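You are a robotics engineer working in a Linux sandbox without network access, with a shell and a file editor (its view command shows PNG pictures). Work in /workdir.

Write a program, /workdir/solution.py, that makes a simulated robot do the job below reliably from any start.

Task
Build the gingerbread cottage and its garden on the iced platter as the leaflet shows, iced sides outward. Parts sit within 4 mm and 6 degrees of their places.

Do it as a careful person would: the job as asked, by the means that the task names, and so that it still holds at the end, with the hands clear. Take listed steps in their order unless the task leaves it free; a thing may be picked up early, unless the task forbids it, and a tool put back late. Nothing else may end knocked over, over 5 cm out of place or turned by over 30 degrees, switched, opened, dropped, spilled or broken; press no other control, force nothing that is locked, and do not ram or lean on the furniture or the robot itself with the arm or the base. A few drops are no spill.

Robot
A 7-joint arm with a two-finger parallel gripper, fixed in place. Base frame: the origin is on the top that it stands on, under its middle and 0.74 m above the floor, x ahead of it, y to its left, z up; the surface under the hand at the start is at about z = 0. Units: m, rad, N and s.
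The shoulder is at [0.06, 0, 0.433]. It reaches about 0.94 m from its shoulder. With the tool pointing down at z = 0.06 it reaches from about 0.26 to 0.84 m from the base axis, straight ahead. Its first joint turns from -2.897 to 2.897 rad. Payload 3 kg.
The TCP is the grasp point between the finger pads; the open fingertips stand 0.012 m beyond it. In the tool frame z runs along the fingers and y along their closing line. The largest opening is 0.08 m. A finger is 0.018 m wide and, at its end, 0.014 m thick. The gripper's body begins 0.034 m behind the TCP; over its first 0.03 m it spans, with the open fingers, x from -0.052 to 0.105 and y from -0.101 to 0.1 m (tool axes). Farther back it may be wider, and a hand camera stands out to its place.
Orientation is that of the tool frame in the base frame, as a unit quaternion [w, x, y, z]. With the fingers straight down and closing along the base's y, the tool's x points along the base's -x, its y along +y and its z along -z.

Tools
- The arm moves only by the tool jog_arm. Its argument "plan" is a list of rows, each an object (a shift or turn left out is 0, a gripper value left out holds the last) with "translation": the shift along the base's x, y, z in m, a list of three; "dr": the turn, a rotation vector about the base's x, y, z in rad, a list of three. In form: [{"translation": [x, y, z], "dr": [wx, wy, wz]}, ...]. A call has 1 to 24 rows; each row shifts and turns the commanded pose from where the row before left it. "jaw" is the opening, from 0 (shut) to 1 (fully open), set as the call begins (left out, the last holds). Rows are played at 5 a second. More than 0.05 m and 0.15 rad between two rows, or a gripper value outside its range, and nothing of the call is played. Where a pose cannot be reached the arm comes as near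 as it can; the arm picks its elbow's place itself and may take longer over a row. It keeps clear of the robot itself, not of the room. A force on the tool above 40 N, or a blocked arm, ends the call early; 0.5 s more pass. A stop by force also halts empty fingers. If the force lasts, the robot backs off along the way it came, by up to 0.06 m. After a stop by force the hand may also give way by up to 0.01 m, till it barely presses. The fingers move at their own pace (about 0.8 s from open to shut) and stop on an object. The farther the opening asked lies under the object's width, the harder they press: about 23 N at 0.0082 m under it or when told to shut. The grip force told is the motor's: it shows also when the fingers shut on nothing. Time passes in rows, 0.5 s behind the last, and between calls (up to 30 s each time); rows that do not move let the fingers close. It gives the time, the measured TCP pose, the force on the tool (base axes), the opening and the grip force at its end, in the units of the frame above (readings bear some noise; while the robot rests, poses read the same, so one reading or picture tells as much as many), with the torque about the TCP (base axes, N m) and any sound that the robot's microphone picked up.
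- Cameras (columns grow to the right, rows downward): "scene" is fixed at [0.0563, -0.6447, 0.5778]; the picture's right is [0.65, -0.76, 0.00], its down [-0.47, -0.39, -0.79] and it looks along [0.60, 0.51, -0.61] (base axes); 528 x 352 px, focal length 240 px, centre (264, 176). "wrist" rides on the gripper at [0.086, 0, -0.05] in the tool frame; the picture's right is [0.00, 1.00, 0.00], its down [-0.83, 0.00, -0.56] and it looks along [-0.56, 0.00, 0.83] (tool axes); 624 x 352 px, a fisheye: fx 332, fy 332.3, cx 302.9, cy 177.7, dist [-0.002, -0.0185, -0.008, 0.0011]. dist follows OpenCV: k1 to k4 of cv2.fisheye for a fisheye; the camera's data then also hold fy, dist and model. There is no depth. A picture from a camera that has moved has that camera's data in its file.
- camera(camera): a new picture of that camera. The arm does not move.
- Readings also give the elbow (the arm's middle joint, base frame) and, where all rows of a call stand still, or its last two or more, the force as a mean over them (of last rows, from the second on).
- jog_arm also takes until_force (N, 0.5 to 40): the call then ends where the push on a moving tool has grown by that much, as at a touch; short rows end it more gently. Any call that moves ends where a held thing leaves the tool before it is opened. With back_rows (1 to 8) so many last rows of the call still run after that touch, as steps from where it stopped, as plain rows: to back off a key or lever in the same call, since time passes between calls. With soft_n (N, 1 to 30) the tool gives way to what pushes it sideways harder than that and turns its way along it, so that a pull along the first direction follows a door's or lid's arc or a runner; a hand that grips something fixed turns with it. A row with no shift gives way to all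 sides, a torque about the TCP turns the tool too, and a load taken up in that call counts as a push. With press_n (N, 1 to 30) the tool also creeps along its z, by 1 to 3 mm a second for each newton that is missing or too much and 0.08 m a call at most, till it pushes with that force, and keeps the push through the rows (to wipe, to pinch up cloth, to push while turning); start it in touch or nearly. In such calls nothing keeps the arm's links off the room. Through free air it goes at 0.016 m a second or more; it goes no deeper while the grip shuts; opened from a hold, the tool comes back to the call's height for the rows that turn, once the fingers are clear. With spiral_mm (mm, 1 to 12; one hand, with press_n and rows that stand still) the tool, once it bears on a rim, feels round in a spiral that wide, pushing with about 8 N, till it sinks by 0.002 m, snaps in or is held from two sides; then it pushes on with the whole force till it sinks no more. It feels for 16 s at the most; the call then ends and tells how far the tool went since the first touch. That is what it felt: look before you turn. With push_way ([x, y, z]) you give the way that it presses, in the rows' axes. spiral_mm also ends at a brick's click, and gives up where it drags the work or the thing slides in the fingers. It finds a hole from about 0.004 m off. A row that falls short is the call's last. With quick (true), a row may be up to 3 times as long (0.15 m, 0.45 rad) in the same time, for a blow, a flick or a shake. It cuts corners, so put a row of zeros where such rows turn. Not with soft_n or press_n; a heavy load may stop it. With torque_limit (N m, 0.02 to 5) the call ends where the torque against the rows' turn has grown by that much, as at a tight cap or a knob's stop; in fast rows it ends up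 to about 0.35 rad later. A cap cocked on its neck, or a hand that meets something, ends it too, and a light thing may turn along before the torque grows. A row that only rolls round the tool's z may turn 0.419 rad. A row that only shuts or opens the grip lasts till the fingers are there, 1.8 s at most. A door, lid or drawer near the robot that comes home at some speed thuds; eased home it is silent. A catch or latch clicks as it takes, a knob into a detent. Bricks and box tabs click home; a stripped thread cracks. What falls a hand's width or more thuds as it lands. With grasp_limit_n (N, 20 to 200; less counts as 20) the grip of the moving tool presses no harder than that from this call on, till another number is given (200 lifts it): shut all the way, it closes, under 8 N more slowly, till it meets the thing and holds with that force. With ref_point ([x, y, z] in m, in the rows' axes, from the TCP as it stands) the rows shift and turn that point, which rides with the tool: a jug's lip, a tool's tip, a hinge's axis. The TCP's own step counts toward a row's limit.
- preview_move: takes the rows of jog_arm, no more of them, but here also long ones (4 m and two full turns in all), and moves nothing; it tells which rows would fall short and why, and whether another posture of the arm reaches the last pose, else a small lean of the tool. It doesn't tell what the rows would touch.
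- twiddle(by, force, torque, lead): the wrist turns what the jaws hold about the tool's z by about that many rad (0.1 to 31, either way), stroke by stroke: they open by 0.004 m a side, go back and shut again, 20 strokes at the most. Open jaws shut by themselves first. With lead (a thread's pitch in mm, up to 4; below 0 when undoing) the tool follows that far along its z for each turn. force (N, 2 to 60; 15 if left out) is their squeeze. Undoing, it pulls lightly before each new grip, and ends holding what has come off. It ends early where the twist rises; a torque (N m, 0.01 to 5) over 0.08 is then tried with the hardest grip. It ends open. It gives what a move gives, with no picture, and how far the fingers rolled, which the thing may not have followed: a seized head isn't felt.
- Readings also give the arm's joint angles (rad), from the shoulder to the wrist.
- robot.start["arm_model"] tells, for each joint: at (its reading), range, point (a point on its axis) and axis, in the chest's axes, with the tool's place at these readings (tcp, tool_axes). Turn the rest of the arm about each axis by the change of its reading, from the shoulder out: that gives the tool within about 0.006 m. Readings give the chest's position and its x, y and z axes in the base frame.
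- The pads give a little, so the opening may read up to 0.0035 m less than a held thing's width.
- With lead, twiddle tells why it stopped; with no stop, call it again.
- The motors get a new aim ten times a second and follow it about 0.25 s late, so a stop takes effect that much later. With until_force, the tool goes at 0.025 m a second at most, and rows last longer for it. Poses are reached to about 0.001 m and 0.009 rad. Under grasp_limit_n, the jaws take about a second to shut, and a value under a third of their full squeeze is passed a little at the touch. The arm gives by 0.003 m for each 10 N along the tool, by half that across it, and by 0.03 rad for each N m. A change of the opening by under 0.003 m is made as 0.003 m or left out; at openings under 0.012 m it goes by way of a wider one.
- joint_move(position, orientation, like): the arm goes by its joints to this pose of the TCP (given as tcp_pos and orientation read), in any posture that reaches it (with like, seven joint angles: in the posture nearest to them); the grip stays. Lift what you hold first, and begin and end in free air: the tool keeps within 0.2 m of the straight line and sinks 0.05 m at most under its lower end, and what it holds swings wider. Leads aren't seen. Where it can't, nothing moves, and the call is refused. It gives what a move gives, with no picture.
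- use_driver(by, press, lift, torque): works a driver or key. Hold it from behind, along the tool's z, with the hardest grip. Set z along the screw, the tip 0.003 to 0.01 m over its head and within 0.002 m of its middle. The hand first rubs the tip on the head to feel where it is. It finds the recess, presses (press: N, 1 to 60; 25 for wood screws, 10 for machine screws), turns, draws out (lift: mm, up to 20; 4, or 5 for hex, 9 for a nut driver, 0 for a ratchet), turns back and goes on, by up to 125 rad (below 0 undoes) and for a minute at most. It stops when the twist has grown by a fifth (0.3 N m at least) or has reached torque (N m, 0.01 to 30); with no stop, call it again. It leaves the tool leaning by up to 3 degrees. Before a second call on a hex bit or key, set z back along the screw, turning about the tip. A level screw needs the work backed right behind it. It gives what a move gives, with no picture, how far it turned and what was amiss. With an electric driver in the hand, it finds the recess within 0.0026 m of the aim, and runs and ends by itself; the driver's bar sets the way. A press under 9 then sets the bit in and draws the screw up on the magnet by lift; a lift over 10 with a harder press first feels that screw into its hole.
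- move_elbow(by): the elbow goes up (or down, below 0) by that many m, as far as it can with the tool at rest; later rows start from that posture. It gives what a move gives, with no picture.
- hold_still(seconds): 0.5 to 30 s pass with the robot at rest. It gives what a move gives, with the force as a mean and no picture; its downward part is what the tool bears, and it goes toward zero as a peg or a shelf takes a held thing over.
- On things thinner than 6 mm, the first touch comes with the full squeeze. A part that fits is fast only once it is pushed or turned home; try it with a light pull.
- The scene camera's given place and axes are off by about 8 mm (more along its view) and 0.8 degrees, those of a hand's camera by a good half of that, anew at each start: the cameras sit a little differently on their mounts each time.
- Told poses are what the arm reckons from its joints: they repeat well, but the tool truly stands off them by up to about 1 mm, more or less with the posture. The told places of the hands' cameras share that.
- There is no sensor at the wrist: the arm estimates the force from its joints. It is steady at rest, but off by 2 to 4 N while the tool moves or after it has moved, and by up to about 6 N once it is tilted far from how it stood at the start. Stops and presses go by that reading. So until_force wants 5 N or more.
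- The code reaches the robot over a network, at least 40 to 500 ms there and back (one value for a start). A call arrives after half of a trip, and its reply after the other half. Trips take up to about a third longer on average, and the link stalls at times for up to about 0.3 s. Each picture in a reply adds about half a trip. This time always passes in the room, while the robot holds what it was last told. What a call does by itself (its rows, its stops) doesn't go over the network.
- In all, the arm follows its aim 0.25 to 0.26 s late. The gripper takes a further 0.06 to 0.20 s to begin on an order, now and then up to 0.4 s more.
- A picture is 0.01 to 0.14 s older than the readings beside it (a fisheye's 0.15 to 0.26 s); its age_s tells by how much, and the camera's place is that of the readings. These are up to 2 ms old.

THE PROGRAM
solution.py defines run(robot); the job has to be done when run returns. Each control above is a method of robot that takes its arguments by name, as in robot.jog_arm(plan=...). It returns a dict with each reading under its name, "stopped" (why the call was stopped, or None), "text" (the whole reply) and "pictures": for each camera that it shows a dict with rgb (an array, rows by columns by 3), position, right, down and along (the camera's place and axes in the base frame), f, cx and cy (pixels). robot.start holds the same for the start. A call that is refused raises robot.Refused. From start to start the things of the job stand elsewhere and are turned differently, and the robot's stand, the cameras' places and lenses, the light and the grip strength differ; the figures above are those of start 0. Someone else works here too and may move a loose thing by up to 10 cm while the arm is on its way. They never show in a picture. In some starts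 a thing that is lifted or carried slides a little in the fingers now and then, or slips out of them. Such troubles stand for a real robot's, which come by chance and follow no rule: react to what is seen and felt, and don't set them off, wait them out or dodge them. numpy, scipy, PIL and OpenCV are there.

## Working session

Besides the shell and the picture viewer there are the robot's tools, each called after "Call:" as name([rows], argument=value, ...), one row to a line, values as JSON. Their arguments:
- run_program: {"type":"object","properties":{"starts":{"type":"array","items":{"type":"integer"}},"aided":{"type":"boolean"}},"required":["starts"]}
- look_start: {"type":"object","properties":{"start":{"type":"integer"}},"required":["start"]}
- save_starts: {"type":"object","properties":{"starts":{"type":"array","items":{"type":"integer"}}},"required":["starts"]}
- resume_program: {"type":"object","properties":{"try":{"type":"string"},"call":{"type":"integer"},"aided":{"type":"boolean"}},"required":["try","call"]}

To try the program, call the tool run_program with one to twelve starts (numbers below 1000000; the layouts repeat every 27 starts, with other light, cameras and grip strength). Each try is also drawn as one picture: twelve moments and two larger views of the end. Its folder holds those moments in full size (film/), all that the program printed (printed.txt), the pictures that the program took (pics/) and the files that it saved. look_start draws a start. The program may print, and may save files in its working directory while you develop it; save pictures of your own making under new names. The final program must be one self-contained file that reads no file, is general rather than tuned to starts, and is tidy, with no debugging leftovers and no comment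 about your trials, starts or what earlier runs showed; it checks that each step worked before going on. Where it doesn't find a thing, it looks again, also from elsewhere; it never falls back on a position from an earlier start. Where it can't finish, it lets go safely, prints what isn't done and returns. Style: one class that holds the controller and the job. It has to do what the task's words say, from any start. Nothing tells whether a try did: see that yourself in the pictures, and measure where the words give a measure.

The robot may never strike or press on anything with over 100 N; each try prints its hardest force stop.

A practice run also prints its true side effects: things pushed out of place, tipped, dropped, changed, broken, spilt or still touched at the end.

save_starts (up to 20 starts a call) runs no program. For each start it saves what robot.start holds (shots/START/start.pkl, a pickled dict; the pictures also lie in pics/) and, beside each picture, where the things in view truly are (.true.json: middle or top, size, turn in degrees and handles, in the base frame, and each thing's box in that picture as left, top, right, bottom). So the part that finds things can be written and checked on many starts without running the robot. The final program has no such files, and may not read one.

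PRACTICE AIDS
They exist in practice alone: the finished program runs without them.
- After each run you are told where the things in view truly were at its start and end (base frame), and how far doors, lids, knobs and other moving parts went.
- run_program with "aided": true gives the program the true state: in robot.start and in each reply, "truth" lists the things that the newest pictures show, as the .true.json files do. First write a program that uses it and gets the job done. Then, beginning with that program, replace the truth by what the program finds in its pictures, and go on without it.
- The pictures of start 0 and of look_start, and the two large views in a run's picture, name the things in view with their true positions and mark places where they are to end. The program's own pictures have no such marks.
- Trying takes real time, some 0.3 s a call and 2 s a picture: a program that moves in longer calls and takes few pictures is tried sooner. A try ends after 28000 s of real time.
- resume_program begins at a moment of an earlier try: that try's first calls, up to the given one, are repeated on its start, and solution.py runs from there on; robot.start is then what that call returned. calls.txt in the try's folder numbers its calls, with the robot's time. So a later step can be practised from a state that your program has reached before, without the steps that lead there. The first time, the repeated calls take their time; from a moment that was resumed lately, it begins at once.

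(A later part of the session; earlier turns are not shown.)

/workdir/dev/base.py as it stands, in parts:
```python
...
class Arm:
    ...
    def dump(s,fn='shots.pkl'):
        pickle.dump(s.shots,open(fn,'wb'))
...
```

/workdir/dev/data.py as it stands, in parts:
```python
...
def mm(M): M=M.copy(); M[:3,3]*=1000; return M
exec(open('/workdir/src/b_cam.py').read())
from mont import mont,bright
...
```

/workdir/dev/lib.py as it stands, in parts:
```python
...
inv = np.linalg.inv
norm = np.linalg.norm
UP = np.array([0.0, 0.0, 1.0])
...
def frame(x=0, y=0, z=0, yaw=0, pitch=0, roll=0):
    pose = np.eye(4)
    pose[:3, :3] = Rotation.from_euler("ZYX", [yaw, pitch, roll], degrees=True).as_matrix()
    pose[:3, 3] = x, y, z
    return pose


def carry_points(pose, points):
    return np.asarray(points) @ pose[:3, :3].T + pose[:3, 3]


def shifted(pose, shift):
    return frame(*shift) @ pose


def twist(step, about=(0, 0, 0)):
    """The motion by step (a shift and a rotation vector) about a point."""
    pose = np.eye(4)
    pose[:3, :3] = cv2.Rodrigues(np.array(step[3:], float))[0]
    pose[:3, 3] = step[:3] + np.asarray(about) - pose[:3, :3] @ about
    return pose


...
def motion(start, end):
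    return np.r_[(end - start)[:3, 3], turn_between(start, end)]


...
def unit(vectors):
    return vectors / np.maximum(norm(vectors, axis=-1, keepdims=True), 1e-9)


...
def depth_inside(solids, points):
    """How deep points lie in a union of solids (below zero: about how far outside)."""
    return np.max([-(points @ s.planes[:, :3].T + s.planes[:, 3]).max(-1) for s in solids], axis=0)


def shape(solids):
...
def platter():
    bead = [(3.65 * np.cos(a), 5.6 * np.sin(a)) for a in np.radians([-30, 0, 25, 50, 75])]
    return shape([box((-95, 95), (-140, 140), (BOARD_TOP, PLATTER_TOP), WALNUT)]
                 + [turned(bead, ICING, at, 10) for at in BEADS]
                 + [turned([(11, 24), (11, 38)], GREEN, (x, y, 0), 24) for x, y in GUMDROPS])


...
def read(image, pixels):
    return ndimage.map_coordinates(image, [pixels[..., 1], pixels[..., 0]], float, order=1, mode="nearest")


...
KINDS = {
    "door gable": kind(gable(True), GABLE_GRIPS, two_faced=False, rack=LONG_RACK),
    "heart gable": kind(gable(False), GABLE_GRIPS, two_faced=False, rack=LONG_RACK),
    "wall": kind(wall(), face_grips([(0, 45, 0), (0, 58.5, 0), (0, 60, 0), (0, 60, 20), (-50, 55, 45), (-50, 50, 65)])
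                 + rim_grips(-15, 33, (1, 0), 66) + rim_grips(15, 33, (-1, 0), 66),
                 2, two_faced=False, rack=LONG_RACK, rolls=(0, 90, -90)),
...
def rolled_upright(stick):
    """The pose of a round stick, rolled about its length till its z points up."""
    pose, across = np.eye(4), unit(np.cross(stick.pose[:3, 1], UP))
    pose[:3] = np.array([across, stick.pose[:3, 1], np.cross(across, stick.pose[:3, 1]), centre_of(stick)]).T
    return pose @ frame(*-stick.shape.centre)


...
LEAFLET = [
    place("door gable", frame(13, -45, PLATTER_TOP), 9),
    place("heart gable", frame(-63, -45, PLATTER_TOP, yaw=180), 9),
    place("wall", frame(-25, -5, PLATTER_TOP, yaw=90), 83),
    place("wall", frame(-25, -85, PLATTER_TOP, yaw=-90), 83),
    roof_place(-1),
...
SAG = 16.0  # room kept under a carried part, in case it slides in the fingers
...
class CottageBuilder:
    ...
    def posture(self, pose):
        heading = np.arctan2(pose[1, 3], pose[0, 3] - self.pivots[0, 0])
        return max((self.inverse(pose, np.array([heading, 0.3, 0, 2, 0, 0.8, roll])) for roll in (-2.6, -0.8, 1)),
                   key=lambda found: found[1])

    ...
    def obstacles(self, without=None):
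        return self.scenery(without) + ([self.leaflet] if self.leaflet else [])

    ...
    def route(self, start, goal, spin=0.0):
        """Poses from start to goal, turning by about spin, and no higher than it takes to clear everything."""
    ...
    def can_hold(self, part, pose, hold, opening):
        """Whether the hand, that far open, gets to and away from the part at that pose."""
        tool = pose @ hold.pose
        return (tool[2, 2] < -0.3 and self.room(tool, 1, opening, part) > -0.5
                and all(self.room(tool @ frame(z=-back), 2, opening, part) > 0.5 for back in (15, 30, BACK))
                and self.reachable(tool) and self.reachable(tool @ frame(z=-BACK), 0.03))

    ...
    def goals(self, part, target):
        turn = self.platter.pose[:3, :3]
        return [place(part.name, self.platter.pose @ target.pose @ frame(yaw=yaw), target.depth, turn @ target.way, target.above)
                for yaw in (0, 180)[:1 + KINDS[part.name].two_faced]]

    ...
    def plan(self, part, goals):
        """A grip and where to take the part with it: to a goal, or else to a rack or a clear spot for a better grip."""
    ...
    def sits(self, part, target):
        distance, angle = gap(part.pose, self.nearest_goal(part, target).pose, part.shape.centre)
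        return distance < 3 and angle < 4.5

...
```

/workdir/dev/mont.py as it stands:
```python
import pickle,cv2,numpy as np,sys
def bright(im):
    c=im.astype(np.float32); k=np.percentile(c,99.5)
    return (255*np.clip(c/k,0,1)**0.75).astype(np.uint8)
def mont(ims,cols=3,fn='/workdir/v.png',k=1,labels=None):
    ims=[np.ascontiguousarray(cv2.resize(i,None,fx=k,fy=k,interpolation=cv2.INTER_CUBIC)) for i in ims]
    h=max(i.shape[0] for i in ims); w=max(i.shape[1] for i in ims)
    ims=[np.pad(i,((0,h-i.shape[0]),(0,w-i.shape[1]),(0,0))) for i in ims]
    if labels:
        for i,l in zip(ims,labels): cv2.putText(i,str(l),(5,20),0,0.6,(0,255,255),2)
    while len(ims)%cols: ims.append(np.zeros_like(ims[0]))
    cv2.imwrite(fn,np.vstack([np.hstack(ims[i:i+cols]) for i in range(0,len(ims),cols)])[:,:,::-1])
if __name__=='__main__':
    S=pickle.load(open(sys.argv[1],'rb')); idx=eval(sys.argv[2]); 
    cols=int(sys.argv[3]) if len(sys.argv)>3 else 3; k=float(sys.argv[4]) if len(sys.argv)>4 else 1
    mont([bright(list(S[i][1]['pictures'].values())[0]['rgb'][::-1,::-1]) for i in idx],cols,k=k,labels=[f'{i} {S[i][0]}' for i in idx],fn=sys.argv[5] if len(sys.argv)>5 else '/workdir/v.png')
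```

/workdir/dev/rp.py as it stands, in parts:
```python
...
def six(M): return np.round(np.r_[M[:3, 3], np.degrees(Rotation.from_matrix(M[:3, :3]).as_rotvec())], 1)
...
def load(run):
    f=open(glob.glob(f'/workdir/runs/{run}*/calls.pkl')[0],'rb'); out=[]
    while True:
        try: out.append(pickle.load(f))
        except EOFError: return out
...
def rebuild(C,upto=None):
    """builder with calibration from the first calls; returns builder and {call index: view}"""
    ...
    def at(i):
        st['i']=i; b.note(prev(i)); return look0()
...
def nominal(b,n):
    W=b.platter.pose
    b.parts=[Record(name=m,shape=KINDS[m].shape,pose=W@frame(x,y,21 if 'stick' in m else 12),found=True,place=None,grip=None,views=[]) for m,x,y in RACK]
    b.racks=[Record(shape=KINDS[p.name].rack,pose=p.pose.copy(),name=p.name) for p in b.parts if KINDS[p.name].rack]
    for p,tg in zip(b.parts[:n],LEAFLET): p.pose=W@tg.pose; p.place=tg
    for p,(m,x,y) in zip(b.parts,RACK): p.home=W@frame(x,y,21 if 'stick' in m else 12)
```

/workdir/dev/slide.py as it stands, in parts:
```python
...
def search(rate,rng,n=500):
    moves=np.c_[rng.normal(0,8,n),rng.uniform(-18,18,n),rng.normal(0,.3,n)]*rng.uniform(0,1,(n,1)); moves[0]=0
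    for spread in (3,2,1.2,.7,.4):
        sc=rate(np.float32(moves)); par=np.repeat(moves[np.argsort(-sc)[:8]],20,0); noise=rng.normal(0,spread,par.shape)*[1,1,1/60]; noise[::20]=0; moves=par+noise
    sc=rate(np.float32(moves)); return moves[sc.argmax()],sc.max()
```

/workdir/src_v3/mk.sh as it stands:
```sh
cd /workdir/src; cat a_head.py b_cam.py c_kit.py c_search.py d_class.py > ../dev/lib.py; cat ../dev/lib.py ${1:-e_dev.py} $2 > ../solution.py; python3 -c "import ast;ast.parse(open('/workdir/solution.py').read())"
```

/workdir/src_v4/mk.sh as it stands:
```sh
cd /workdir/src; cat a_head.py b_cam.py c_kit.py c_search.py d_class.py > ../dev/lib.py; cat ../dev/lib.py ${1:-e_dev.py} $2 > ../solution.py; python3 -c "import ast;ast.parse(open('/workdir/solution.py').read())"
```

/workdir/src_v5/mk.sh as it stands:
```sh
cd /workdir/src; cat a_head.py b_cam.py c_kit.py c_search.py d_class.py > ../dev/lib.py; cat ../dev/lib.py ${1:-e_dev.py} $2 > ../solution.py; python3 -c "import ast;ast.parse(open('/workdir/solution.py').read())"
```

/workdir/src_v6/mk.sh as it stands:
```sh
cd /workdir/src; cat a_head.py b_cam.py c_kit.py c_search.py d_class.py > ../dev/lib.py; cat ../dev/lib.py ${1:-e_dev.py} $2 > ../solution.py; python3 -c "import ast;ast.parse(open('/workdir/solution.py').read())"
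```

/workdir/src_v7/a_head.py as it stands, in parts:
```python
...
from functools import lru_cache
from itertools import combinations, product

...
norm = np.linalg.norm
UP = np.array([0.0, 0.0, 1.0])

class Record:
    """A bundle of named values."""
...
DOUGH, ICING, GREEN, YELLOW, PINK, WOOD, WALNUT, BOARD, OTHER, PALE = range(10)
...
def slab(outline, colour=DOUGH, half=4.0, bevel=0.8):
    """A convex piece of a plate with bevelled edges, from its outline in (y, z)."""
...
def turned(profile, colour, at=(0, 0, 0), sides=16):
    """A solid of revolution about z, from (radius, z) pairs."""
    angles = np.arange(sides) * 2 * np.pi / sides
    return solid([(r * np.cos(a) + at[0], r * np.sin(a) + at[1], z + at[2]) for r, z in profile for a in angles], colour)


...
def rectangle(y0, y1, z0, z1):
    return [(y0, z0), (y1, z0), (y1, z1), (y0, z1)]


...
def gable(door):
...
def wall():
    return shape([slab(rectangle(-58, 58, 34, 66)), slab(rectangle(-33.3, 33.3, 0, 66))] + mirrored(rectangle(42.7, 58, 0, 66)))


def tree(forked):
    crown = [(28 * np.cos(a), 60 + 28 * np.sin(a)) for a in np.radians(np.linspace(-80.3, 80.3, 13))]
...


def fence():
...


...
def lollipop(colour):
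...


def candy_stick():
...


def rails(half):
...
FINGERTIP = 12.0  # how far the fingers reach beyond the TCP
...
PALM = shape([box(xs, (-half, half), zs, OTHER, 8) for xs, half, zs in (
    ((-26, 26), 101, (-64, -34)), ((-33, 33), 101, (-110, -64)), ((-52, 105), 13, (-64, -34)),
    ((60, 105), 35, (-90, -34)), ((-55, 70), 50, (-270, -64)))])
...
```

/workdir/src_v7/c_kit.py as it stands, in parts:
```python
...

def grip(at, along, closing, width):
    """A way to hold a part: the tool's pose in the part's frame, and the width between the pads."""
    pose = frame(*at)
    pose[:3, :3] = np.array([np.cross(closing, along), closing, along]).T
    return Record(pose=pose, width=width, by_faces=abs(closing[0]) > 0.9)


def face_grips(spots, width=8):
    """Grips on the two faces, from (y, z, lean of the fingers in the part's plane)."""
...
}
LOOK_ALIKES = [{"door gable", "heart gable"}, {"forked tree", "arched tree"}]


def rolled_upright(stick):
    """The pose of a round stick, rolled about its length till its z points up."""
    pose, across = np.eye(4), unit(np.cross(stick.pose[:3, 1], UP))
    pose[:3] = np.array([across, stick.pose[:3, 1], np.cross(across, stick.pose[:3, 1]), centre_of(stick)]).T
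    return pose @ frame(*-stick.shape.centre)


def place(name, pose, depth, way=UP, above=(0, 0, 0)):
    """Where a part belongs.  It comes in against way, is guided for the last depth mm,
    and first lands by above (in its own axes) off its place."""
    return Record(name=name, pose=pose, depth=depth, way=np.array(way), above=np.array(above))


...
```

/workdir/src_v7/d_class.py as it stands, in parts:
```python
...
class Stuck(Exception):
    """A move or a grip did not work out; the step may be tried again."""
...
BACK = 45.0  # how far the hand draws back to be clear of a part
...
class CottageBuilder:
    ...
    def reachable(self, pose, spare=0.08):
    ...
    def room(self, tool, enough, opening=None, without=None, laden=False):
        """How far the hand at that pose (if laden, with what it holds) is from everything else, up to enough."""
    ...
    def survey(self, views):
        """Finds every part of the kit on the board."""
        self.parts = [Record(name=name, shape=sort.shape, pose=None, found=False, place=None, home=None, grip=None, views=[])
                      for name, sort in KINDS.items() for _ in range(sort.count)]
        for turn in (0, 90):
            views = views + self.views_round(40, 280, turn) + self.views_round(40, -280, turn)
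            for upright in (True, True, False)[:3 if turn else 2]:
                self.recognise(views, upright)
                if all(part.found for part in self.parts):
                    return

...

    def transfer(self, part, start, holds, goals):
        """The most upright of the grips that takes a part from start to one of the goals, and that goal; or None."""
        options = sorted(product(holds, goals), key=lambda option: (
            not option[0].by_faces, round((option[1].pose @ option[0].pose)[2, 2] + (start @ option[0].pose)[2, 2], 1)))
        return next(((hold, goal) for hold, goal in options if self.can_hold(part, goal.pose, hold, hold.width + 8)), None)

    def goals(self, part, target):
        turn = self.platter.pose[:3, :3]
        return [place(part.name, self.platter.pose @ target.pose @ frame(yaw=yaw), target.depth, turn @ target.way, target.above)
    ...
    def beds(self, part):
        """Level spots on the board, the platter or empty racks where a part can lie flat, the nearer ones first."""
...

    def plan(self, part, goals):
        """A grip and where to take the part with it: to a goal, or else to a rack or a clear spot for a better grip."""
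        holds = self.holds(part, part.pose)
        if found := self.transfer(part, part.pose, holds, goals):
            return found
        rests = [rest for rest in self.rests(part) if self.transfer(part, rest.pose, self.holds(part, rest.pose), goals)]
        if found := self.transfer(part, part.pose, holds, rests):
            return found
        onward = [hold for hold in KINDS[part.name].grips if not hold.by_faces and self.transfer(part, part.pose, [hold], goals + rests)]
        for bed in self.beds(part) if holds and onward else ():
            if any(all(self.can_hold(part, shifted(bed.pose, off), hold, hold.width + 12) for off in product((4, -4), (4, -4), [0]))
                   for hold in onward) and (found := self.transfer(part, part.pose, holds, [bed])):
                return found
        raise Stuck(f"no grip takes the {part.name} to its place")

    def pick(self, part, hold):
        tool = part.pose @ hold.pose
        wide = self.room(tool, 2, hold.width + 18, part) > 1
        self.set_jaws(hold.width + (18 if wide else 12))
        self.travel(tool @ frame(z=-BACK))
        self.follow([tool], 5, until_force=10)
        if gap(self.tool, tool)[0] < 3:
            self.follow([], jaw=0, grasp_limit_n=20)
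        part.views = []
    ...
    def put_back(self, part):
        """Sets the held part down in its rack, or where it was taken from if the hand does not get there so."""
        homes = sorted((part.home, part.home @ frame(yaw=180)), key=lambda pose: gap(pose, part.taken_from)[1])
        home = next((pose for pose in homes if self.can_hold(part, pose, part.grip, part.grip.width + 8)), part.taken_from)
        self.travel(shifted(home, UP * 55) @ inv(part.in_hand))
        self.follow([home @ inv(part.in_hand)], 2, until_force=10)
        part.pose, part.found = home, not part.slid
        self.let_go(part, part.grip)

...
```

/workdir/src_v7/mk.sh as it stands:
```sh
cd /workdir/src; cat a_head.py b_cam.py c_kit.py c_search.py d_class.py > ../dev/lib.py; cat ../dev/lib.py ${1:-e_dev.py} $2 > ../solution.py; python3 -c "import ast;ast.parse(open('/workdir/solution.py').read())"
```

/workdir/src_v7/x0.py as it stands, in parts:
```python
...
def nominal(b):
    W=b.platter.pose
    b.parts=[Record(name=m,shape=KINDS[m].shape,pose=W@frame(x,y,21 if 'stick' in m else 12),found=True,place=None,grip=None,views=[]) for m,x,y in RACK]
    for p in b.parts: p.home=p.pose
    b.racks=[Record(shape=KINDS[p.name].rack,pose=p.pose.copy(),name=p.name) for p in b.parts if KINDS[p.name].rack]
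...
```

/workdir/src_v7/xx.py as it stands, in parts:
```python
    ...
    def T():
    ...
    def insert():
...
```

```bash
cd /workdir; sh src/mk.sh; cd dev; cat > drops.py <<'E'
# offline rigid-body drops along the nominal carries -> drops.pkl: (step, pose in platter frame, share of the way)
from rp import *
C=load('037_start204'); b=rebuild(C); del C; W=b.platter.pose; rng=np.random.default_rng(int(sys.argv[1])); N=40
LO=np.array([-260,-460,-10.]); CELL=2.0; DIM=(260,460,110)
def sdf():
    g=np.full(DIM,-8,np.float32)
    for body in b.obstacles():
        P=inv(W)@body.pose
        for s in body.shape.solids:
            c=carry_points(P,s.corners); lo=np.clip(((c.min(0)-6-LO)/CELL).astype(int),0,DIM); hi=np.clip(((c.max(0)+8-LO)/CELL).astype(int),0,DIM)
            if (hi<=lo).any(): continue
            for x0 in range(lo[0],hi[0],20):
                x1=min(hi[0],x0+20); sh=(x1-x0,hi[1]-lo[1],hi[2]-lo[2])
                pts=(np.indices(sh,np.float32).reshape(3,-1).T+[x0,lo[1],lo[2]])*CELL+LO
                d=depth_inside([s],carry_points(inv(P),pts)).reshape(sh); sl=np.s_[x0:x1,lo[1]:hi[1],lo[2]:hi[2]]; g[sl]=np.maximum(g[sl],d)
    return g
def body_of(sh):
    pts=np.array(list(product(*[np.arange(l+.5,h,1.5) for l,h in zip(sh.low,sh.high)]))); d=depth_inside(sh.solids,pts); ins=pts[d>0]; com=ins.mean(0); r=ins-com
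    I=(np.eye(3)*(r**2).sum(1).mean()-r.T@r/len(r))
    surf=np.r_[sh.corners,sh.cloud,pts[(d>0)&(d<0.9)]]; surf=surf[np.unique(np.round(surf/(3.5,5,5)),axis=0,return_index=True)[1]]
    return com,I,surf-com
out=[]
for k in map(int,sys.argv[2].split(',')):
    nominal(b,k); part=b.parts[k]; b.held=None; b.opening=20
    hold,goal=b.plan(part,b.goals(part,LEAFLET[k])); part.in_hand=inv(hold.pose); part.grip=hold; part.slid=False; b.held=part; b.opening=8
    start=shifted(part.pose@hold.pose,16*UP); end=shifted(goal.pose,goal.way*(goal.depth+SAG+8))@hold.pose
    ja,jb=b.posture(start)[0],b.posture(end)[0]; ch=jb-ja
    way=[start]+b.route(start,end,ch[0]+ch[2]-ch[6]); fine=[]
    for A,B in zip(way,way[1:]):
        m=motion(A,B); n=int(np.ceil(max(norm(m[:3])/20,norm(m[3:])/.14,1e-9)))
        fine+=[(twist(m*(i+u)/n,A[:3,3])@A,m[:3]/n*5) for i in range(n) for u in (0,.33,.66)]
    g=sdf(); com,I,pts=body_of(part.shape); Ii=inv(I)
    idx=rng.integers(len(fine),size=N); P=np.array([inv(W)@fine[i][0]@part.in_hand@frame(roll=rng.normal(0,8),pitch=rng.normal(0,1.5)) for i in idx])
    R=P[:,:3,:3].copy(); x=P[:,:3,3]+R@com; v=np.array([W[:3,:3].T@fine[i][1] for i in idx])+rng.normal(0,15,(N,3)); w=rng.normal(0,.5,(N,3)); dt=4e-4
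    for t in range(3500):
        r=np.einsum('nij,pj->npi',R,pts); p=(r+x[:,None]-LO)/CELL
        ip=np.clip(np.rint(p).astype(int),0,np.array(DIM)-1); n_,q=np.nonzero(g[ip[...,0],ip[...,1],ip[...,2]]>-1.8)
        F=np.zeros((N,3)); T=np.zeros((N,3))
        if len(q):
            pp=p[n_,q]; d=ndimage.map_coordinates(g,pp.T,order=1,mode='nearest'); m=d>0; n_,q,pp,d=n_[m],q[m],pp[m],d[m]
            nr=-unit(np.stack([ndimage.map_coordinates(g,(pp+e*.3).T,order=1,mode='nearest')-ndimage.map_coordinates(g,(pp-e*.3).T,order=1,mode='nearest') for e in np.eye(3)],1))
            rr=r[n_,q]; vel=v[n_]+np.cross(w[n_],rr); vn=(vel*nr).sum(1); vt=vel-vn[:,None]*nr; cnt=np.bincount(n_,minlength=N)[n_]
            fn=np.maximum(1.2e5*d-260*vn,0)/cnt; ft=-unit(vt)*np.minimum(.7*fn,norm(vt,axis=1)*450/cnt)[:,None]; f=nr*fn[:,None]+ft
            np.add.at(F,n_,f); np.add.at(T,n_,np.cross(rr,f))
        v+=dt*(F-[0,0,9810]); wl=np.einsum('nji,nj->ni',R,w); Tl=np.einsum('nji,nj->ni',R,T)
        dw=(Tl-np.cross(wl,wl@I))@Ii*dt; dw=np.clip(dw,-3,3); w=np.einsum('nij,nj->ni',R,wl+dw)*(1-dt*(4 if 'stick' in part.name else 1))
        x+=dt*v; R=Rotation.from_rotvec(w*dt).as_matrix()@R
    for i in range(N):
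        M=np.eye(4); M[:3,:3]=R[i]; M[:3,3]=x[i]-R[i]@com; out.append((k,M,idx[i]/len(fine),norm(v[i])))
    print(k,part.name,len(pts),'moving',(norm(v,axis=1)>25).sum(),'tilt',np.histogram(np.degrees(np.arccos(abs(R[:,2,0]))),[0,3,15,30,45,60,91])[0],flush=True)
pickle.dump(out,open(f'drops_{sys.argv[1]}.pkl','wb'))
E
export OMP_NUM_THREADS=1; (timeout 560 python3 drops.py 1 0,2,4,6,8,10,12 > d1.txt 2>&1 &) ; timeout 560 python3 drops.py 2 1,3,5,7,9,11 > d2.txt 2>&1; sleep 20; cat d1.txt d2.txt
```

```text
0 door gable 741 moving 0 tilt [ 5 17  0  8  6  4]
2 wall 551 moving 0 tilt [ 4 20  5  0  0 11]
4 roof 547 moving 1 tilt [15  8  0  5  6  6]
6 candy stick 278 moving 4 tilt [ 1  1  0  5 11 22]
8 arched tree 366 moving 0 tilt [ 5 18 11  0  1  5]
10 fence 211 moving 0 tilt [ 6  4  5  5  0 20]
12 pink lollipop 96 moving 0 tilt [16 10  7  2  0  5]
1 heart gable 745 moving 0 tilt [ 4 25  3  4  2  2]
3 wall 551 moving 1 tilt [ 8 12  8  3  1  8]
5 roof 547 moving 1 tilt [ 6 22  1  4  3  4]
7 forked tree 350 moving 0 tilt [ 7 12 12  0  0  9]
9 fence 211 moving 0 tilt [10  3 16  1  0 10]
11 yellow lollipop 96 moving 1 tilt [27  3  3  2  2  3]
```

```bash
cd /workdir/dev; cp lib.py lib_old.py; cat > cover.py <<'E'
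# planner coverage over the offline drops: cover.py RUN steps count [old]
import sys
from rp import *
if 'old' in sys.argv: exec(open('/workdir/dev/lib_old.py').read())
C=load(sys.argv[1]); b=rebuild(C); del C; W=b.platter.pose
D=pickle.load(open('drops_1.pkl','rb'))+pickle.load(open('drops_2.pkl','rb')); fails=[]
for k in map(int,sys.argv[2].split(',')):
    res=Counter(); t0=time.time()
    for n,(kk,M,share,sp) in [(n,d) for n,d in enumerate(D) if d[0]==k][:int(sys.argv[3])]:
        c=carry_points(M,KINDS[LEAFLET[k].name].shape.centre)
        if c[2]<0 or sp>40: res['off']+=1; continue
        nominal(b,k); b.held=None; b.opening=20; p=b.parts[k]; p.pose=W@M
        for q in b.parts: q.tried=[]
        if 'stick' in p.name: p.pose=rolled_upright(p)
        goals=b.goals(p,LEAFLET[k]); tag=''
        try:
            for _ in range(5):
                if b.sits(p,LEAFLET[k]): break
                if hasattr(b,'dry'): tag+=b.dry(p,goals)
                else:
                    h,g=b.plan(p,goals); tag+=('f' if h.by_faces else 'r')+('G' if any(g is x for x in goals) else 'B' if g.depth==3 else 'R'); p.pose=shifted(g.pose,-UP*0.0)
                    if 'stick' in p.name and not b.sits(p,LEAFLET[k]): p.pose=rolled_upright(p)
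            else: tag='LOOP'
        except Stuck: tag='X'+tag+('0' if not any(b.can_hold(p,p.pose,h,h.width+8) for h in (grips_of(p.name) if 'grips_of' in globals() and 'old' not in sys.argv else KINDS[p.name].grips)) else '+')
        res[tag]+=1
        if tag[:1] in ('X','L'): fails.append((n,tag))
    print(k,LEAFLET[k].name,'fail',sum(v for t,v in res.items() if t[:1] in ('X','L')),dict(res),round(time.time()-t0),flush=True)
print('FAILS',' '.join(f'{n}{t}' for n,t in fails))
E
export OMP_NUM_THREADS=1; (timeout 570 python3 cover.py 037_start204 0,2,4,6,8,10,12 20 old > c1.txt 2>&1 &) ; timeout 570 python3 cover.py 037_start204 1,3,5,7,9,11 20 old > c2.txt 2>&1; sleep 5; cat c1.txt c2.txt | grep -v FAILS
```

```text
Traceback (most recent call last):
  File "/workdir/dev/cover.py", line 21, in <module>
    h,g=b.plan(p,goals); tag+=('f' if h.by_faces else 'r')+('G' if any(g is x for x in goals) else 'B' if g.depth==3 else 'R'); p.pose=shifted(g.pose,-UP*0.0)
        ~~~~~~^^^^^^^^^
  File "<string>", line 1235, in plan
rp.Stuck: no grip takes the heart gable to its place
```

```bash
pkill -f cover.py; cd /workdir/src; cat > ../dev/ed.py <<'E'
import re
def sub(fn,a,b,n=1):
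    s=open('/workdir/src/'+fn).read(); assert s.count(a)>=1 and (n==0 or s.count(a)==n),(s.count(a),a); open('/workdir/src/'+fn,'w').write(s.replace(a,b))
def method(name,text,fn='d_class.py',ind='    '):
    s=open('/workdir/src/'+fn).read()
    m=re.search(r'^(%s@[^\n]*\n)?%sdef %s\(.*?(?=\n\n+%s(def |# |@)|\n\n+[A-Za-z#@]|\n*\Z)'%(ind,ind,name,ind),s,re.S|re.M); assert m,name
    open('/workdir/src/'+fn,'w').write(s[:m.start()]+text.strip('\n')+s[m.end():] if text.strip() else s[:m.start()].rstrip('\n')+s[m.end():])
def func(name,text,fn): method(name,text,fn,'')
E
cat > /tmp/e1.py <<'E'
import sys; sys.path.insert(0,'/workdir/dev')
from ed import *
s=open('/workdir/src/c_kit.py').read()
a,b=s.index('def grip('),s.index('LOOK_ALIKES')
new='''def grip(at, along, closing, width, cost=0.0):
    """A way to hold a part: the tool's pose in the part's frame, the width between the pads, and how poor a way it is."""
    pose = frame(*at)
    pose[:3, :3] = np.array([np.cross(closing, along), closing, along]).T
    return Record(pose=pose, width=width, by_faces=abs(closing[0]) > 0.9, cost=cost)


def in_plane(degrees):
    """The direction in a part's plane that leans so far from straight down."""
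    return np.array([0, np.sin(np.radians(degrees)), -np.cos(np.radians(degrees))])


def kind(body_shape, spots, count=1, thick=8, colour=DOUGH, two_faced=True, rack=None, rolls=(0,)):
    """A kind of part.  spots are the (y, z, lean of the fingers) at which its faces are best taken;
    rolls are the turns in its own plane at which it stands in a rack."""
    grips = [grip((0, mirror * y, z), in_plane(mirror * lean), (side, 0, 0), thick)
             for y, z, lean in spots for mirror in ((1, -1) if y or lean else (1,)) for side in (1, -1)]
    return Record(shape=body_shape, grips=grips, count=count, thick=thick, colour=colour, two_faced=two_faced, rack=rack, rolls=rolls)


GABLE_SPOTS = [(0, 92, 0), (0, 98, 20), (-10, 90, 40), (-25, 70, 65)]
TREE_SPOTS = [(-16, 64, 0), (-16, 72, 0), (-16, 72, 15), (-16, 72, 30), (-16, 68, 50)]
LOLLIPOP_SPOTS = [(0, 57, lean) for lean in (0, 15, 25, 35, 50)]
LONG_RACK, SHORT_RACK = rails(56), rails(26)
HOLDER = shape([turned([(10, 0), (10, 16)], WOOD)])
KINDS = {
    "door gable": kind(gable(True), GABLE_SPOTS, two_faced=False, rack=LONG_RACK, rolls=(0, 97.7, -97.7, 141.7, -141.7)),
    "heart gable": kind(gable(False), GABLE_SPOTS, two_faced=False, rack=LONG_RACK, rolls=(0, 97.7, -97.7, 141.7, -141.7)),
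    "wall": kind(wall(), [(0, 45, 0), (0, 58.5, 0), (0, 60, 0), (0, 60, 20), (-50, 55, 45), (-50, 50, 65)],
                 2, two_faced=False, rack=LONG_RACK, rolls=(0, 90, -90, 180)),
    "roof": kind(shape([slab(rectangle(-60, 60, 0, 81))]),
                 [(0, 58, 0), (0, 66, 0), (0, 73, 0), (0, 73, 20), (-59, 55, 42), (-59, 55, 55), (-59, 45, 70)],
                 2, two_faced=False, rack=LONG_RACK, rolls=(0, 90, -90, 180)),
    "candy stick": kind(candy_stick(), [(0, 13.5, 0), (0, 14.5, 15), (0, 15.5, 30)], thick=12, colour=ICING),
    "forked tree": kind(tree(True), TREE_SPOTS, rack=SHORT_RACK, rolls=(0, 95.7, -95.7)),
    "arched tree": kind(tree(False), TREE_SPOTS, rack=SHORT_RACK, rolls=(0, 95.7, -95.7)),
    "fence": kind(fence(), [(0, 25, 0), (-8, 30, 15), (-22, 33, 28), (-20, 29, 40), (-20, 27, 50), (-20, 27, 60)],
                  2, rack=SHORT_RACK, rolls=(0, 90, -90, 180)),
    "yellow lollipop": kind(lollipop(YELLOW), LOLLIPOP_SPOTS, thick=6.6, colour=YELLOW, rack=HOLDER),
    "pink lollipop": kind(lollipop(PINK), LOLLIPOP_SPOTS, thick=6.6, colour=PINK, rack=HOLDER),
}
'''
s=s[:a]+new+s[b:]
s=s.replace('''def rolled_upright(''','''def face_grips(sort, toward, outline):
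    """Grips on a part's two faces, with the fingers pointing that way in its plane."""
    across = np.cross(FACE, toward)
    ahead, aside = outline @ toward, outline @ across
    pad = np.array([a * toward + b * across for a, b in product((2, 6, 10), (-5, 0, 5))])
    for offset, bite in product(sort.shape.centre @ across + np.arange(-55, 56, 11), (20, 9, -1.5, -4)):
        line = ahead[abs(aside - offset) < 5]
        at = (line.min(initial=999) + bite) * toward + offset * across
        if (depth_inside(sort.shape.solids, at + pad) > 0).mean() > 0.6:
            cost = 1 + norm(at - sort.shape.centre) / 80 + (20 - bite) / 30
            yield from (grip(at, toward, side * FACE, sort.thick, cost) for side in (1, -1))


def rim_grips(sort, toward, outline):
    """Grips across a part's rim where the pads meet it squarely, with the fingers leaning that way from over a face."""
    across = np.cross(FACE, toward)
    ahead, aside = outline @ toward, outline @ across
    for offset in np.arange(ahead.min() + 5, ahead.max() - 4, 4):
        strip, middle = (aside[abs(ahead - offset) < half] for half in (9, 2))
        if np.ptp(strip) < min(72, np.ptp(middle) + 1.5):
            at = offset * toward + (strip.min() + strip.max()) / 2 * across
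            flat = min(np.ptp(aside[abs(ahead - offset - step) < 2]) for step in (-5, 5)) / np.ptp(strip)
            cost = 3 + norm(at - sort.shape.centre) / 40 + 2 * (1 - flat) + (np.ptp(strip) < 8)
            for lean, out, depth in product(np.radians((0, 20, 35, 45, 55)), (FACE, -FACE), (3.2, 1.6)):
                along, forward = toward * np.sin(lean) - out * np.cos(lean), toward * np.cos(lean) + out * np.sin(lean)
                tip = at - depth * out + 9 * forward * (lean > 0)
                yield from (grip(tip - FINGERTIP * along, along, side * across, np.ptp(strip), cost + (depth < 2)) for side in (1, -1))


@lru_cache(maxsize=None)
def grips_of(name):
    """Every way to hold a kind of part, the best ones first."""
    sort = KINDS[name]
    outline = np.r_[sort.shape.corners, sort.shape.edges[:, 0]]
    makers = (face_grips,) if name == "candy stick" else (face_grips, rim_grips)
    grips = [hold for make, lean in product(makers, range(0, 360, 15)) for hold in make(sort, in_plane(lean), outline)
             if depth_inside(PALM.solids, carry_points(inv(hold.pose), sort.shape.cloud[::5])).max() < -3]
    return sort.grips + sorted(grips, key=lambda hold: hold.cost)


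def rolled_upright(''')
s=s.replace('''    return Record(name=name, pose=pose, depth=depth, way=np.array(way), above=np.array(above))''','''    return Record(name=name, pose=pose, depth=depth, way=np.array(way), above=np.array(above), holds={})''')
open('/workdir/src/c_kit.py','w').write(s)
sub('a_head.py','UP = np.array([0.0, 0.0, 1.0])','FACE, UP = np.array([1.0, 0.0, 0.0]), np.array([0.0, 0.0, 1.0])')
method('can_hold','''
    def can_hold(self, part, spot, hold):
        """Whether the hand gets to and away from the part at that spot with that grip."""
        if hold not in spot.holds:
            tool, opening = spot.pose @ hold.pose, hold.width + 9
            spot.holds[hold] = (tool[2, 2] < -0.3 and self.room(tool, 1, opening, part) > -0.5
                                and all(self.room(tool @ frame(z=-back), 2, opening, part) > 0.5 for back in (15, 30, BACK))
                                and self.reachable(tool) and self.reachable(tool @ frame(z=-BACK), 0.03))
        return spot.holds[hold]
''')
method('holds','')
method('transfer','''
    def transfer(self, part, start, holds, goals):
        """The best and most upright of the grips that takes a part from start to one of the goals, and that goal; or None."""
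        options = [(hold.cost + round((start.pose[2] + goal.pose[2]) @ hold.pose[:, 2], 1), hold, goal) for hold in holds
                   if start.pose[2] @ hold.pose[:, 2] < -0.3 for goal in goals if goal.pose[2] @ hold.pose[:, 2] < -0.3]
        return next(((hold, goal) for _, hold, goal in sorted(options, key=lambda option: option[0])
                     if self.can_hold(part, start, hold) and self.can_hold(part, goal, hold)), None)
''')
method('plan','''
    def plan(self, part, goals):
        """A grip and where to take the part with it: to a goal, or else to a rack or a clear spot for a better grip."""
        here, best = place(part.name, part.pose, 0), KINDS[part.name].grips
        if found := self.transfer(part, here, [hold for hold in best if hold not in part.missed], goals):
            return found
        holds = [hold for hold in grips_of(part.name) if hold not in part.missed and self.can_hold(part, here, hold)]
        rests = list(self.rests(part)) if holds else []
        onward = [rest for rest in rests if self.transfer(part, rest, best, goals)]
        if found := self.transfer(part, here, holds, goals) or self.transfer(part, here, holds, onward):
            return found
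        if found := self.transfer(part, here, holds, [rest for rest in rests if rest.pose[2, 2] > part.pose[2, 2] + 0.1]):
            return found
        across = [hold for hold in holds if not hold.by_faces]
        raising = [hold for hold in grips_of(part.name) if across and not hold.by_faces and hold.pose[2, 2] < -0.6
                   and hold.pose[0, 2] * part.pose[2, 0] < 0][:4]
        for bed in self.beds(part) if raising else ():
            around = [place(part.name, shifted(bed.pose, off), 0) for off in product((3, -3), (3, -3), [0])]
            if any(all(self.can_hold(part, spot, hold) for spot in around) and self.transfer(part, bed, [hold], onward)
                   for hold in raising) and (found := self.transfer(part, here, across, [bed])):
                return found
        raise Stuck(f"no grip takes the {part.name} to its place")
''')
sub('d_class.py','home=None, grip=None, views=[])','home=None, grip=None, views=[], missed=[])')
sub('d_class.py','self.can_hold(part, pose, part.grip, part.grip.width + 8)','self.can_hold(part, place(part.name, pose, 0), part.grip)')
E
python3 /tmp/e1.py; cd ..; sed -i 's/grip=None,views=\[\])/grip=None,views=[],missed=[])/' dev/rp.py src/x0.py; sh src/mk.sh; cd dev; cat > t63.py <<'E'
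from rp import *
for n in KINDS:
    t=time.time(); g=grips_of(n); r=[h for h in g if not h.by_faces]
    u={}
    for h in r:
        if abs(h.pose[0,2])>.99 and h.pose[0,2]<0: u.setdefault((round(np.degrees(np.arctan2(h.pose[2,1],h.pose[1,1])))%180,round(h.width)),[]).append(round(h.cost,1))
    print(n,len(g),len(r),round(time.time()-t,1),{k:(len(v)//8,min(v)) for k,v in u.items()})
E
OMP_NUM_THREADS=1 python3 t63.py | sed 's/np.float64//g' | cut -c1-600
```

```text
door gable 789 40 0.3 {(90, 67): (1, (6.4))}
heart gable 855 40 0.3 {(90, 67): (1, (6.4))}
wall 2246 1480 0.5 {(90, 66): (25, (3.0))}
roof 920 0 0.2 {}
candy stick 332 0 0.1 {}
forked tree 2616 2072 0.5 {(0, 56): (4, (3.4)), (165, 56): (4, (3.4)), (15, 56): (4, (3.4)), (150, 56): (4, (3.4)), (30, 56): (4, (3.4)), (45, 56): (3, (3.4)), (135, 56): (3, (3.4)), (0, 44): (2, (3.9)), (120, 56): (1, (4.1)), (60, 56): (1, (4.1)), (15, 45): (0, (4.7)), (165, 45): (0, (4.7))}
arched tree 2666 2090 0.5 {(0, 56): (4, (3.4)), (15, 56): (4, (3.4)), (165, 56): (4, (3.4)), (150, 56): (4, (3.4)), (30, 56): (4, (3.4)), (45, 56): (3, (3.4)), (135, 56): (3, (3.4)), (60, 56): (1, (3.7)), (120, 56): (1, (3.7)), (0, 44): (2, (3.9)), (15, 45): (0, (4.7)), (165, 45): (0, (4.7))}
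fence 2136 1642 0.3 {(0, 60): (7, (3.0)), (30, 67): (1, (3.2)), (150, 67): (1, (3.2)), (90, 38): (5, (3.4)), (120, 45): (2, (3.7)), (60, 45): (2, (3.7)), (90, 39): (1, (3.9)), (45, 54): (1, (3.9)), (135, 54): (1, (3.9))}
yellow lollipop 2152 1990 0.2 {(165, 25): (3, (3.7)), (15, 25): (3, (3.7)), (30, 25): (3, (3.7)), (150, 25): (3, (3.7)), (0, 26): (1, (3.7)), (135, 26): (1, (3.7)), (45, 26): (1, (3.7)), (0, 5): (7, (4.0)), (60, 26): (0, (4.1)), (120, 26): (0, (4.1)), (120, 25): (0, (4.2)), (60, 25): (0, (4.2)), (90, 68): (1, (4.3))}
pink lollipop 2152 1990 0.2 {(165, 25): (3, (3.7)), (15, 25): (3, (3.7)), (30, 25): (3, (3.7)), (150, 25): (3, (3.7)), (0, 26): (1, (3.7)), (135, 26): (1, (3.7)), (45, 26): (1, (3.7)), (0, 5): (7, (4.0)), (60, 26): (0, (4.1)), (120, 26): (0, (4.1)), (120, 25): (0, (4.2)), (60, 25): (0, (4.2)), (90, 68): (1, (4.3))}
```

```bash
cd /workdir/src; cat > /tmp/e2.py <<'E'
import sys; sys.path.insert(0,'/workdir/dev')
from ed import *
func('rim_grips','''
def rim_grips(sort, toward, outline):
    """Grips across a part's rim where the pads meet it squarely, with the fingers leaning that way from over a face."""
    across = np.cross(FACE, toward)
    ahead, aside, last = outline @ toward, outline @ across, -np.inf
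    for offset in np.arange(ahead.min() + 5, ahead.max() - 5):
        strip, middle = (aside[abs(ahead - offset) < half] for half in (9.7, 2))
        if offset > last + 5 and np.ptp(strip) < min(72, np.ptp(middle) + 1):
            at, last = offset * toward + (strip.min() + strip.max()) / 2 * across, offset
            flat = min(np.ptp(aside[abs(ahead - offset - step) < 2]) for step in (-5, 5)) / np.ptp(strip)
            cost = 3 + norm(at - sort.shape.centre) / 40 + 2 * (1 - flat) + (np.ptp(strip) < 8)
            for lean, out, depth in product(np.radians((0, 20, 35, 45, 55)), (FACE, -FACE), (3.2, 1.6)):
                along, forward = toward * np.sin(lean) - out * np.cos(lean), toward * np.cos(lean) + out * np.sin(lean)
                tip = at - depth * out + 9 * forward * (lean > 0)
                yield from (grip(tip - FINGERTIP * along, along, side * across, np.ptp(strip), cost + (depth < 2)) for side in (1, -1))
''','c_kit.py')
method('can_hold','''
    def has_room(self, part, tool, opening):
        return (tool[2, 2] < -0.3 and self.room(tool, 1, opening, part) > -0.5
                and all(self.room(tool @ frame(z=-back), 2, opening, part) > 0.5 for back in (15, 30, BACK)))

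    def can_hold(self, part, hold, *spots):
        """Whether the hand gets to and away from the part at these spots with that grip; each spot keeps the answers."""
        tests = (lambda tool: self.has_room(part, tool, hold.width + 9),
                 lambda tool: self.reachable(tool) and self.reachable(tool @ frame(z=-BACK), 0.03))
        for (stage, test), spot in product(enumerate(tests), spots):
            if (hold, stage) not in spot.holds:
                spot.holds[hold, stage] = test(spot.pose @ hold.pose)
            if not spot.holds[hold, stage]:
                return False
        return True
''')
sub('d_class.py','if self.can_hold(part, start, hold) and self.can_hold(part, goal, hold)), None)','if self.can_hold(part, hold, start, goal)), None)')
method('plan','''
    def plan(self, part, goals):
        """A grip and where to take the part with it: to a goal, or else to a rack or a clear spot for a better grip."""
        here, best = place(part.name, part.pose, 0), KINDS[part.name].grips
        if found := self.transfer(part, here, [hold for hold in best if hold not in part.missed], goals):
            return found
        holds = [hold for hold in grips_of(part.name) if hold not in part.missed and self.has_room(part, part.pose @ hold.pose, hold.width + 9)]
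        rests = list(self.rests(part)) if holds else []
        onward = [rest for rest in rests if self.transfer(part, rest, best, goals)]
        for ends in (goals, onward, [rest for rest in rests if rest.pose[2, 2] > part.pose[2, 2] + 0.1]):
            if found := self.transfer(part, here, holds, ends):
                return found
        across = list(islice((hold for hold in holds if not hold.by_faces and self.can_hold(part, hold, here)), 30))
        raising = [hold for hold in grips_of(part.name) if across and not hold.by_faces and abs(hold.pose[2, 2] + 0.707) < 0.03
                   and hold.pose[0, 2] * part.pose[2, 0] < 0 and self.transfer(part, here.__class__(pose=onward[0].pose, holds={}), [hold], onward)][:4]
        for bed in self.beds(part) if raising else ():
            around = [place(part.name, shifted(bed.pose, off), 0) for off in product((3, -3), (3, -3), [0])]
            if any(self.can_hold(part, hold, *around) for hold in raising) and (found := self.transfer(part, here, across, [bed])):
                return found
        raise Stuck(f"no grip takes the {part.name} to its place")
''')
sub('d_class.py','''[hold for hold in grips_of(part.name) if across and not hold.by_faces and abs(hold.pose[2, 2] + 0.707) < 0.03
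                   and hold.pose[0, 2] * part.pose[2, 0] < 0 and self.transfer(part, here.__class__(pose=onward[0].pose, holds={}), [hold], onward)][:4]''',
'''list(islice((hold for hold in grips_of(part.name) if across and abs(hold.pose[0, 2] + 0.707 * np.sign(part.pose[2, 0])) < 0.03
                               and any(self.can_hold(part, hold, end) for end in goals + rests)), 6))''')
sub('d_class.py','self.can_hold(part, place(part.name, pose, 0), part.grip)','self.can_hold(part, part.grip, place(part.name, pose, 0))')
sub('a_head.py','combinations, product','combinations, islice, product')
E
python3 /tmp/e2.py; cd ..; sh src/mk.sh; cd dev; export OMP_NUM_THREADS=1; python3 t63.py | sed 's/np.float64//g' | cut -c1-330
python3 - <<'E'
s=open('cover.py').read()
a=s.index("except Stuck: tag="); b=s.index('\n',a)
s=s[:a]+"except Stuck: tag='X'+tag+('0' if not any(b.can_hold(p,h,place(p.name,p.pose,0)) for h in grips_of(p.name)) else '+')"+s[b:]
s=s.replace("if 'old' in sys.argv: exec(open('/workdir/dev/lib_old.py').read())\n","")
open('cover.py','w').write(s)
E
(timeout 1500 python3 cover.py 037_start204 0,2,4,6,8,10,12 20 > c1.txt 2>&1 &) ; (timeout 1500 python3 cover.py 037_start204 1,3,5,7,9,11 20 > c2.txt 2>&1 &); sleep 400; cat c1.txt c2.txt
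```

```text
door gable 929 180 0.4 {(0, 71): (1, (3.9)), (90, 67): (2, (6.4))}
heart gable 999 184 0.3 {(0, 71): (1, (3.9)), (90, 67): (2, (6.4))}
wall 1826 1060 0.4 {(90, 66): (17, (3.0))}
roof 920 0 0.2 {}
candy stick 332 0 0.1 {}
forked tree 1848 1304 0.4 {(165, 56): (2, (3.4)), (15, 56): (2, (3.4)), (150, 56): (3, (3.4)), (30, 56): (3, (3.4)), (0, 56): (2, (3.4)), (135, 56): (2, (3.4)), (45, 56): (2, (3.4)), (0, 44): (1, (4.0)), (15, 45): (1, (4.3)), (165, 45): (1, (4.3))}
arched tree 1911 1335 0.4 {(165, 56): (2, (3.4)), (15, 56): (2, (3.4)), (150, 56): (3, (3.4)), (30, 56): (3, (3.4)), (135, 56): (2, (3.4)), (45, 56): (2, (3.4)), (0, 56): (2, (3.4)), (0, 44): (2, (4.0)), (15, 45): (1, (4.3)), (165, 45): (1, (4.3))}
fence 1794 1300 0.3 {(0, 60): (5, (3.0)), (150, 67): (1, (3.2)), (30, 67): (1, (3.2)), (90, 38): (3, (3.5)), (135, 54): (1, (3.9)), (45, 54): (1, (3.9)), (120, 45): (1, (3.9)), (60, 45): (1, (3.9)), (90, 39): (0, (4.0)), (105, 39): (1, (4.3)), (75, 39): (1, (4.3))}
yellow lollipop 1624 1462 0.2 {(15, 25): (2, (3.8)), (165, 25): (2, (3.8)), (150, 25): (2, (3.8)), (30, 25): (2, (3.8)), (135, 26): (1, (3.9)), (45, 26): (1, (3.9)), (0, 26): (2, (4.0)), (0, 5): (5, (4.0)), (90, 68): (2, (4.5))}
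pink lollipop 1624 1462 0.3 {(15, 25): (2, (3.8)), (165, 25): (2, (3.8)), (150, 25): (2, (3.8)), (30, 25): (2, (3.8)), (135, 26): (1, (3.9)), (45, 26): (1, (3.9)), (0, 26): (2, (4.0)), (0, 5): (5, (4.0)), (90, 68): (2, (4.5))}
0 door gable fail 3 {'rRfG': 8, '': 1, 'rG': 4, 'rBrRfG': 2, 'X0': 3, 'rBrG': 1, 'fG': 1} 25
2 wall fail 14 {'X0': 3, 'LOOP': 11, 'fG': 5, 'rRfG': 1} 368
1 heart gable fail 7 {'X0': 7, 'rBrRfG': 11, 'fG': 1, 'rRfG': 1} 40
```

```bash
cd /workdir/dev; cat c1.txt c2.txt; pkill -f cover.py; cat > t64.py <<'E'
from rp import *
C=load('037_start204'); b=rebuild(C); del C; W=b.platter.pose
D=pickle.load(open('drops_1.pkl','rb'))+pickle.load(open('drops_2.pkl','rb'))
k=2
for n,(kk,M,share,sp) in [(n,d) for n,d in enumerate(D) if d[0]==k][:4]:
    nominal(b,k); b.held=None; b.opening=20; p=b.parts[k]; p.pose=W@M; goals=b.goals(p,LEAFLET[k]); print(n,six(M))
    try:
      for _ in range(3):
        t=time.time(); h,g=b.plan(p,goals); print('   ',h.pose[:3,3],h.pose[:3,2],round(h.cost,1),six(inv(W)@g.pose),g.depth,round(time.time()-t,1)); p.pose=g.pose
        if b.sits(p,LEAFLET[k]): break
    except Stuck: print('X')
E
OMP_NUM_THREADS=1 timeout 300 python3 t64.py
```

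```text
0 door gable fail 3 {'rRfG': 8, '': 1, 'rG': 4, 'rBrRfG': 2, 'X0': 3, 'rBrG': 1, 'fG': 1} 25
2 wall fail 14 {'X0': 3, 'LOOP': 11, 'fG': 5, 'rRfG': 1} 368
4 roof fail 16 {'X0': 16, 'fG': 4} 11
6 candy stick fail 3 {'fG': 13, '': 3, 'X0': 3, 'off': 1} 5
1 heart gable fail 7 {'X0': 7, 'rBrRfG': 11, 'fG': 1, 'rRfG': 1} 40
3 wall fail 14 {'X0': 4, 'rRfG': 3, 'LOOP': 10, '': 1, 'fG': 2} 387
5 roof fail 17 {'X0': 17, 'fG': 3} 6
40 [ -3.  179.2  35.9 -23.9 104.1  21. ]
X
41 [ -4.4 111.1  31.9  31.8 -81.4  27.8]
    [ 8.8  1.  33. ] [-1.  0. -0.] 3.0 [156.8  -1.   36.9  46.7 -80.9  46.7] 3 7.2
    [ 8.8  1.  33. ] [-1.  0. -0.] 3.0 [123.2 -59.1  36.9 -90.7 -52.4 -90.7] 3 6.5
    [ 8.8  1.  33. ] [-1.  0. -0.] 3.0 [100.  -56.5  36.3  69.3 -69.3  69.3] 3 8.7
42 [-14.5 122.2  31.  -38.9  75.5  25.2]
    [-11.15  -5.35  33.  ] [ 0.94 -0.34  0.  ] 3.0 [123.2 -59.1  36.7 -46.7  80.9  46.7] 3 7.4
    [-8.8  1.  33. ] [1. 0. 0.] 3.0 [123.2 -59.1  36.7 -46.7  80.9  46.7] 3 4.8
    [-8.8  1.  33. ] [1. 0. 0.] 3.0 [123.2 -59.1  36.7 -46.7  80.9  46.7] 3 6.8
43 [-16.6  91.9  38.5  48.1 -90.3  40.7]
    [10.4 47.  33. ] [-1.  0. -0.] 5.2 [156.8  -1.   36.9  46.7 -80.9  46.7] 3 7.0
    [ 8.8  1.  33. ] [-1.  0. -0.] 3.0 [ 100.  -123.5   36.3  -69.3  -69.3  -69.3] 3 6.8
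    [ 8.8  1.  33. ] [-1.  0. -0.] 3.0 [123.2 -59.1  36.9 -90.7 -52.4 -90.7] 3 5.5
```

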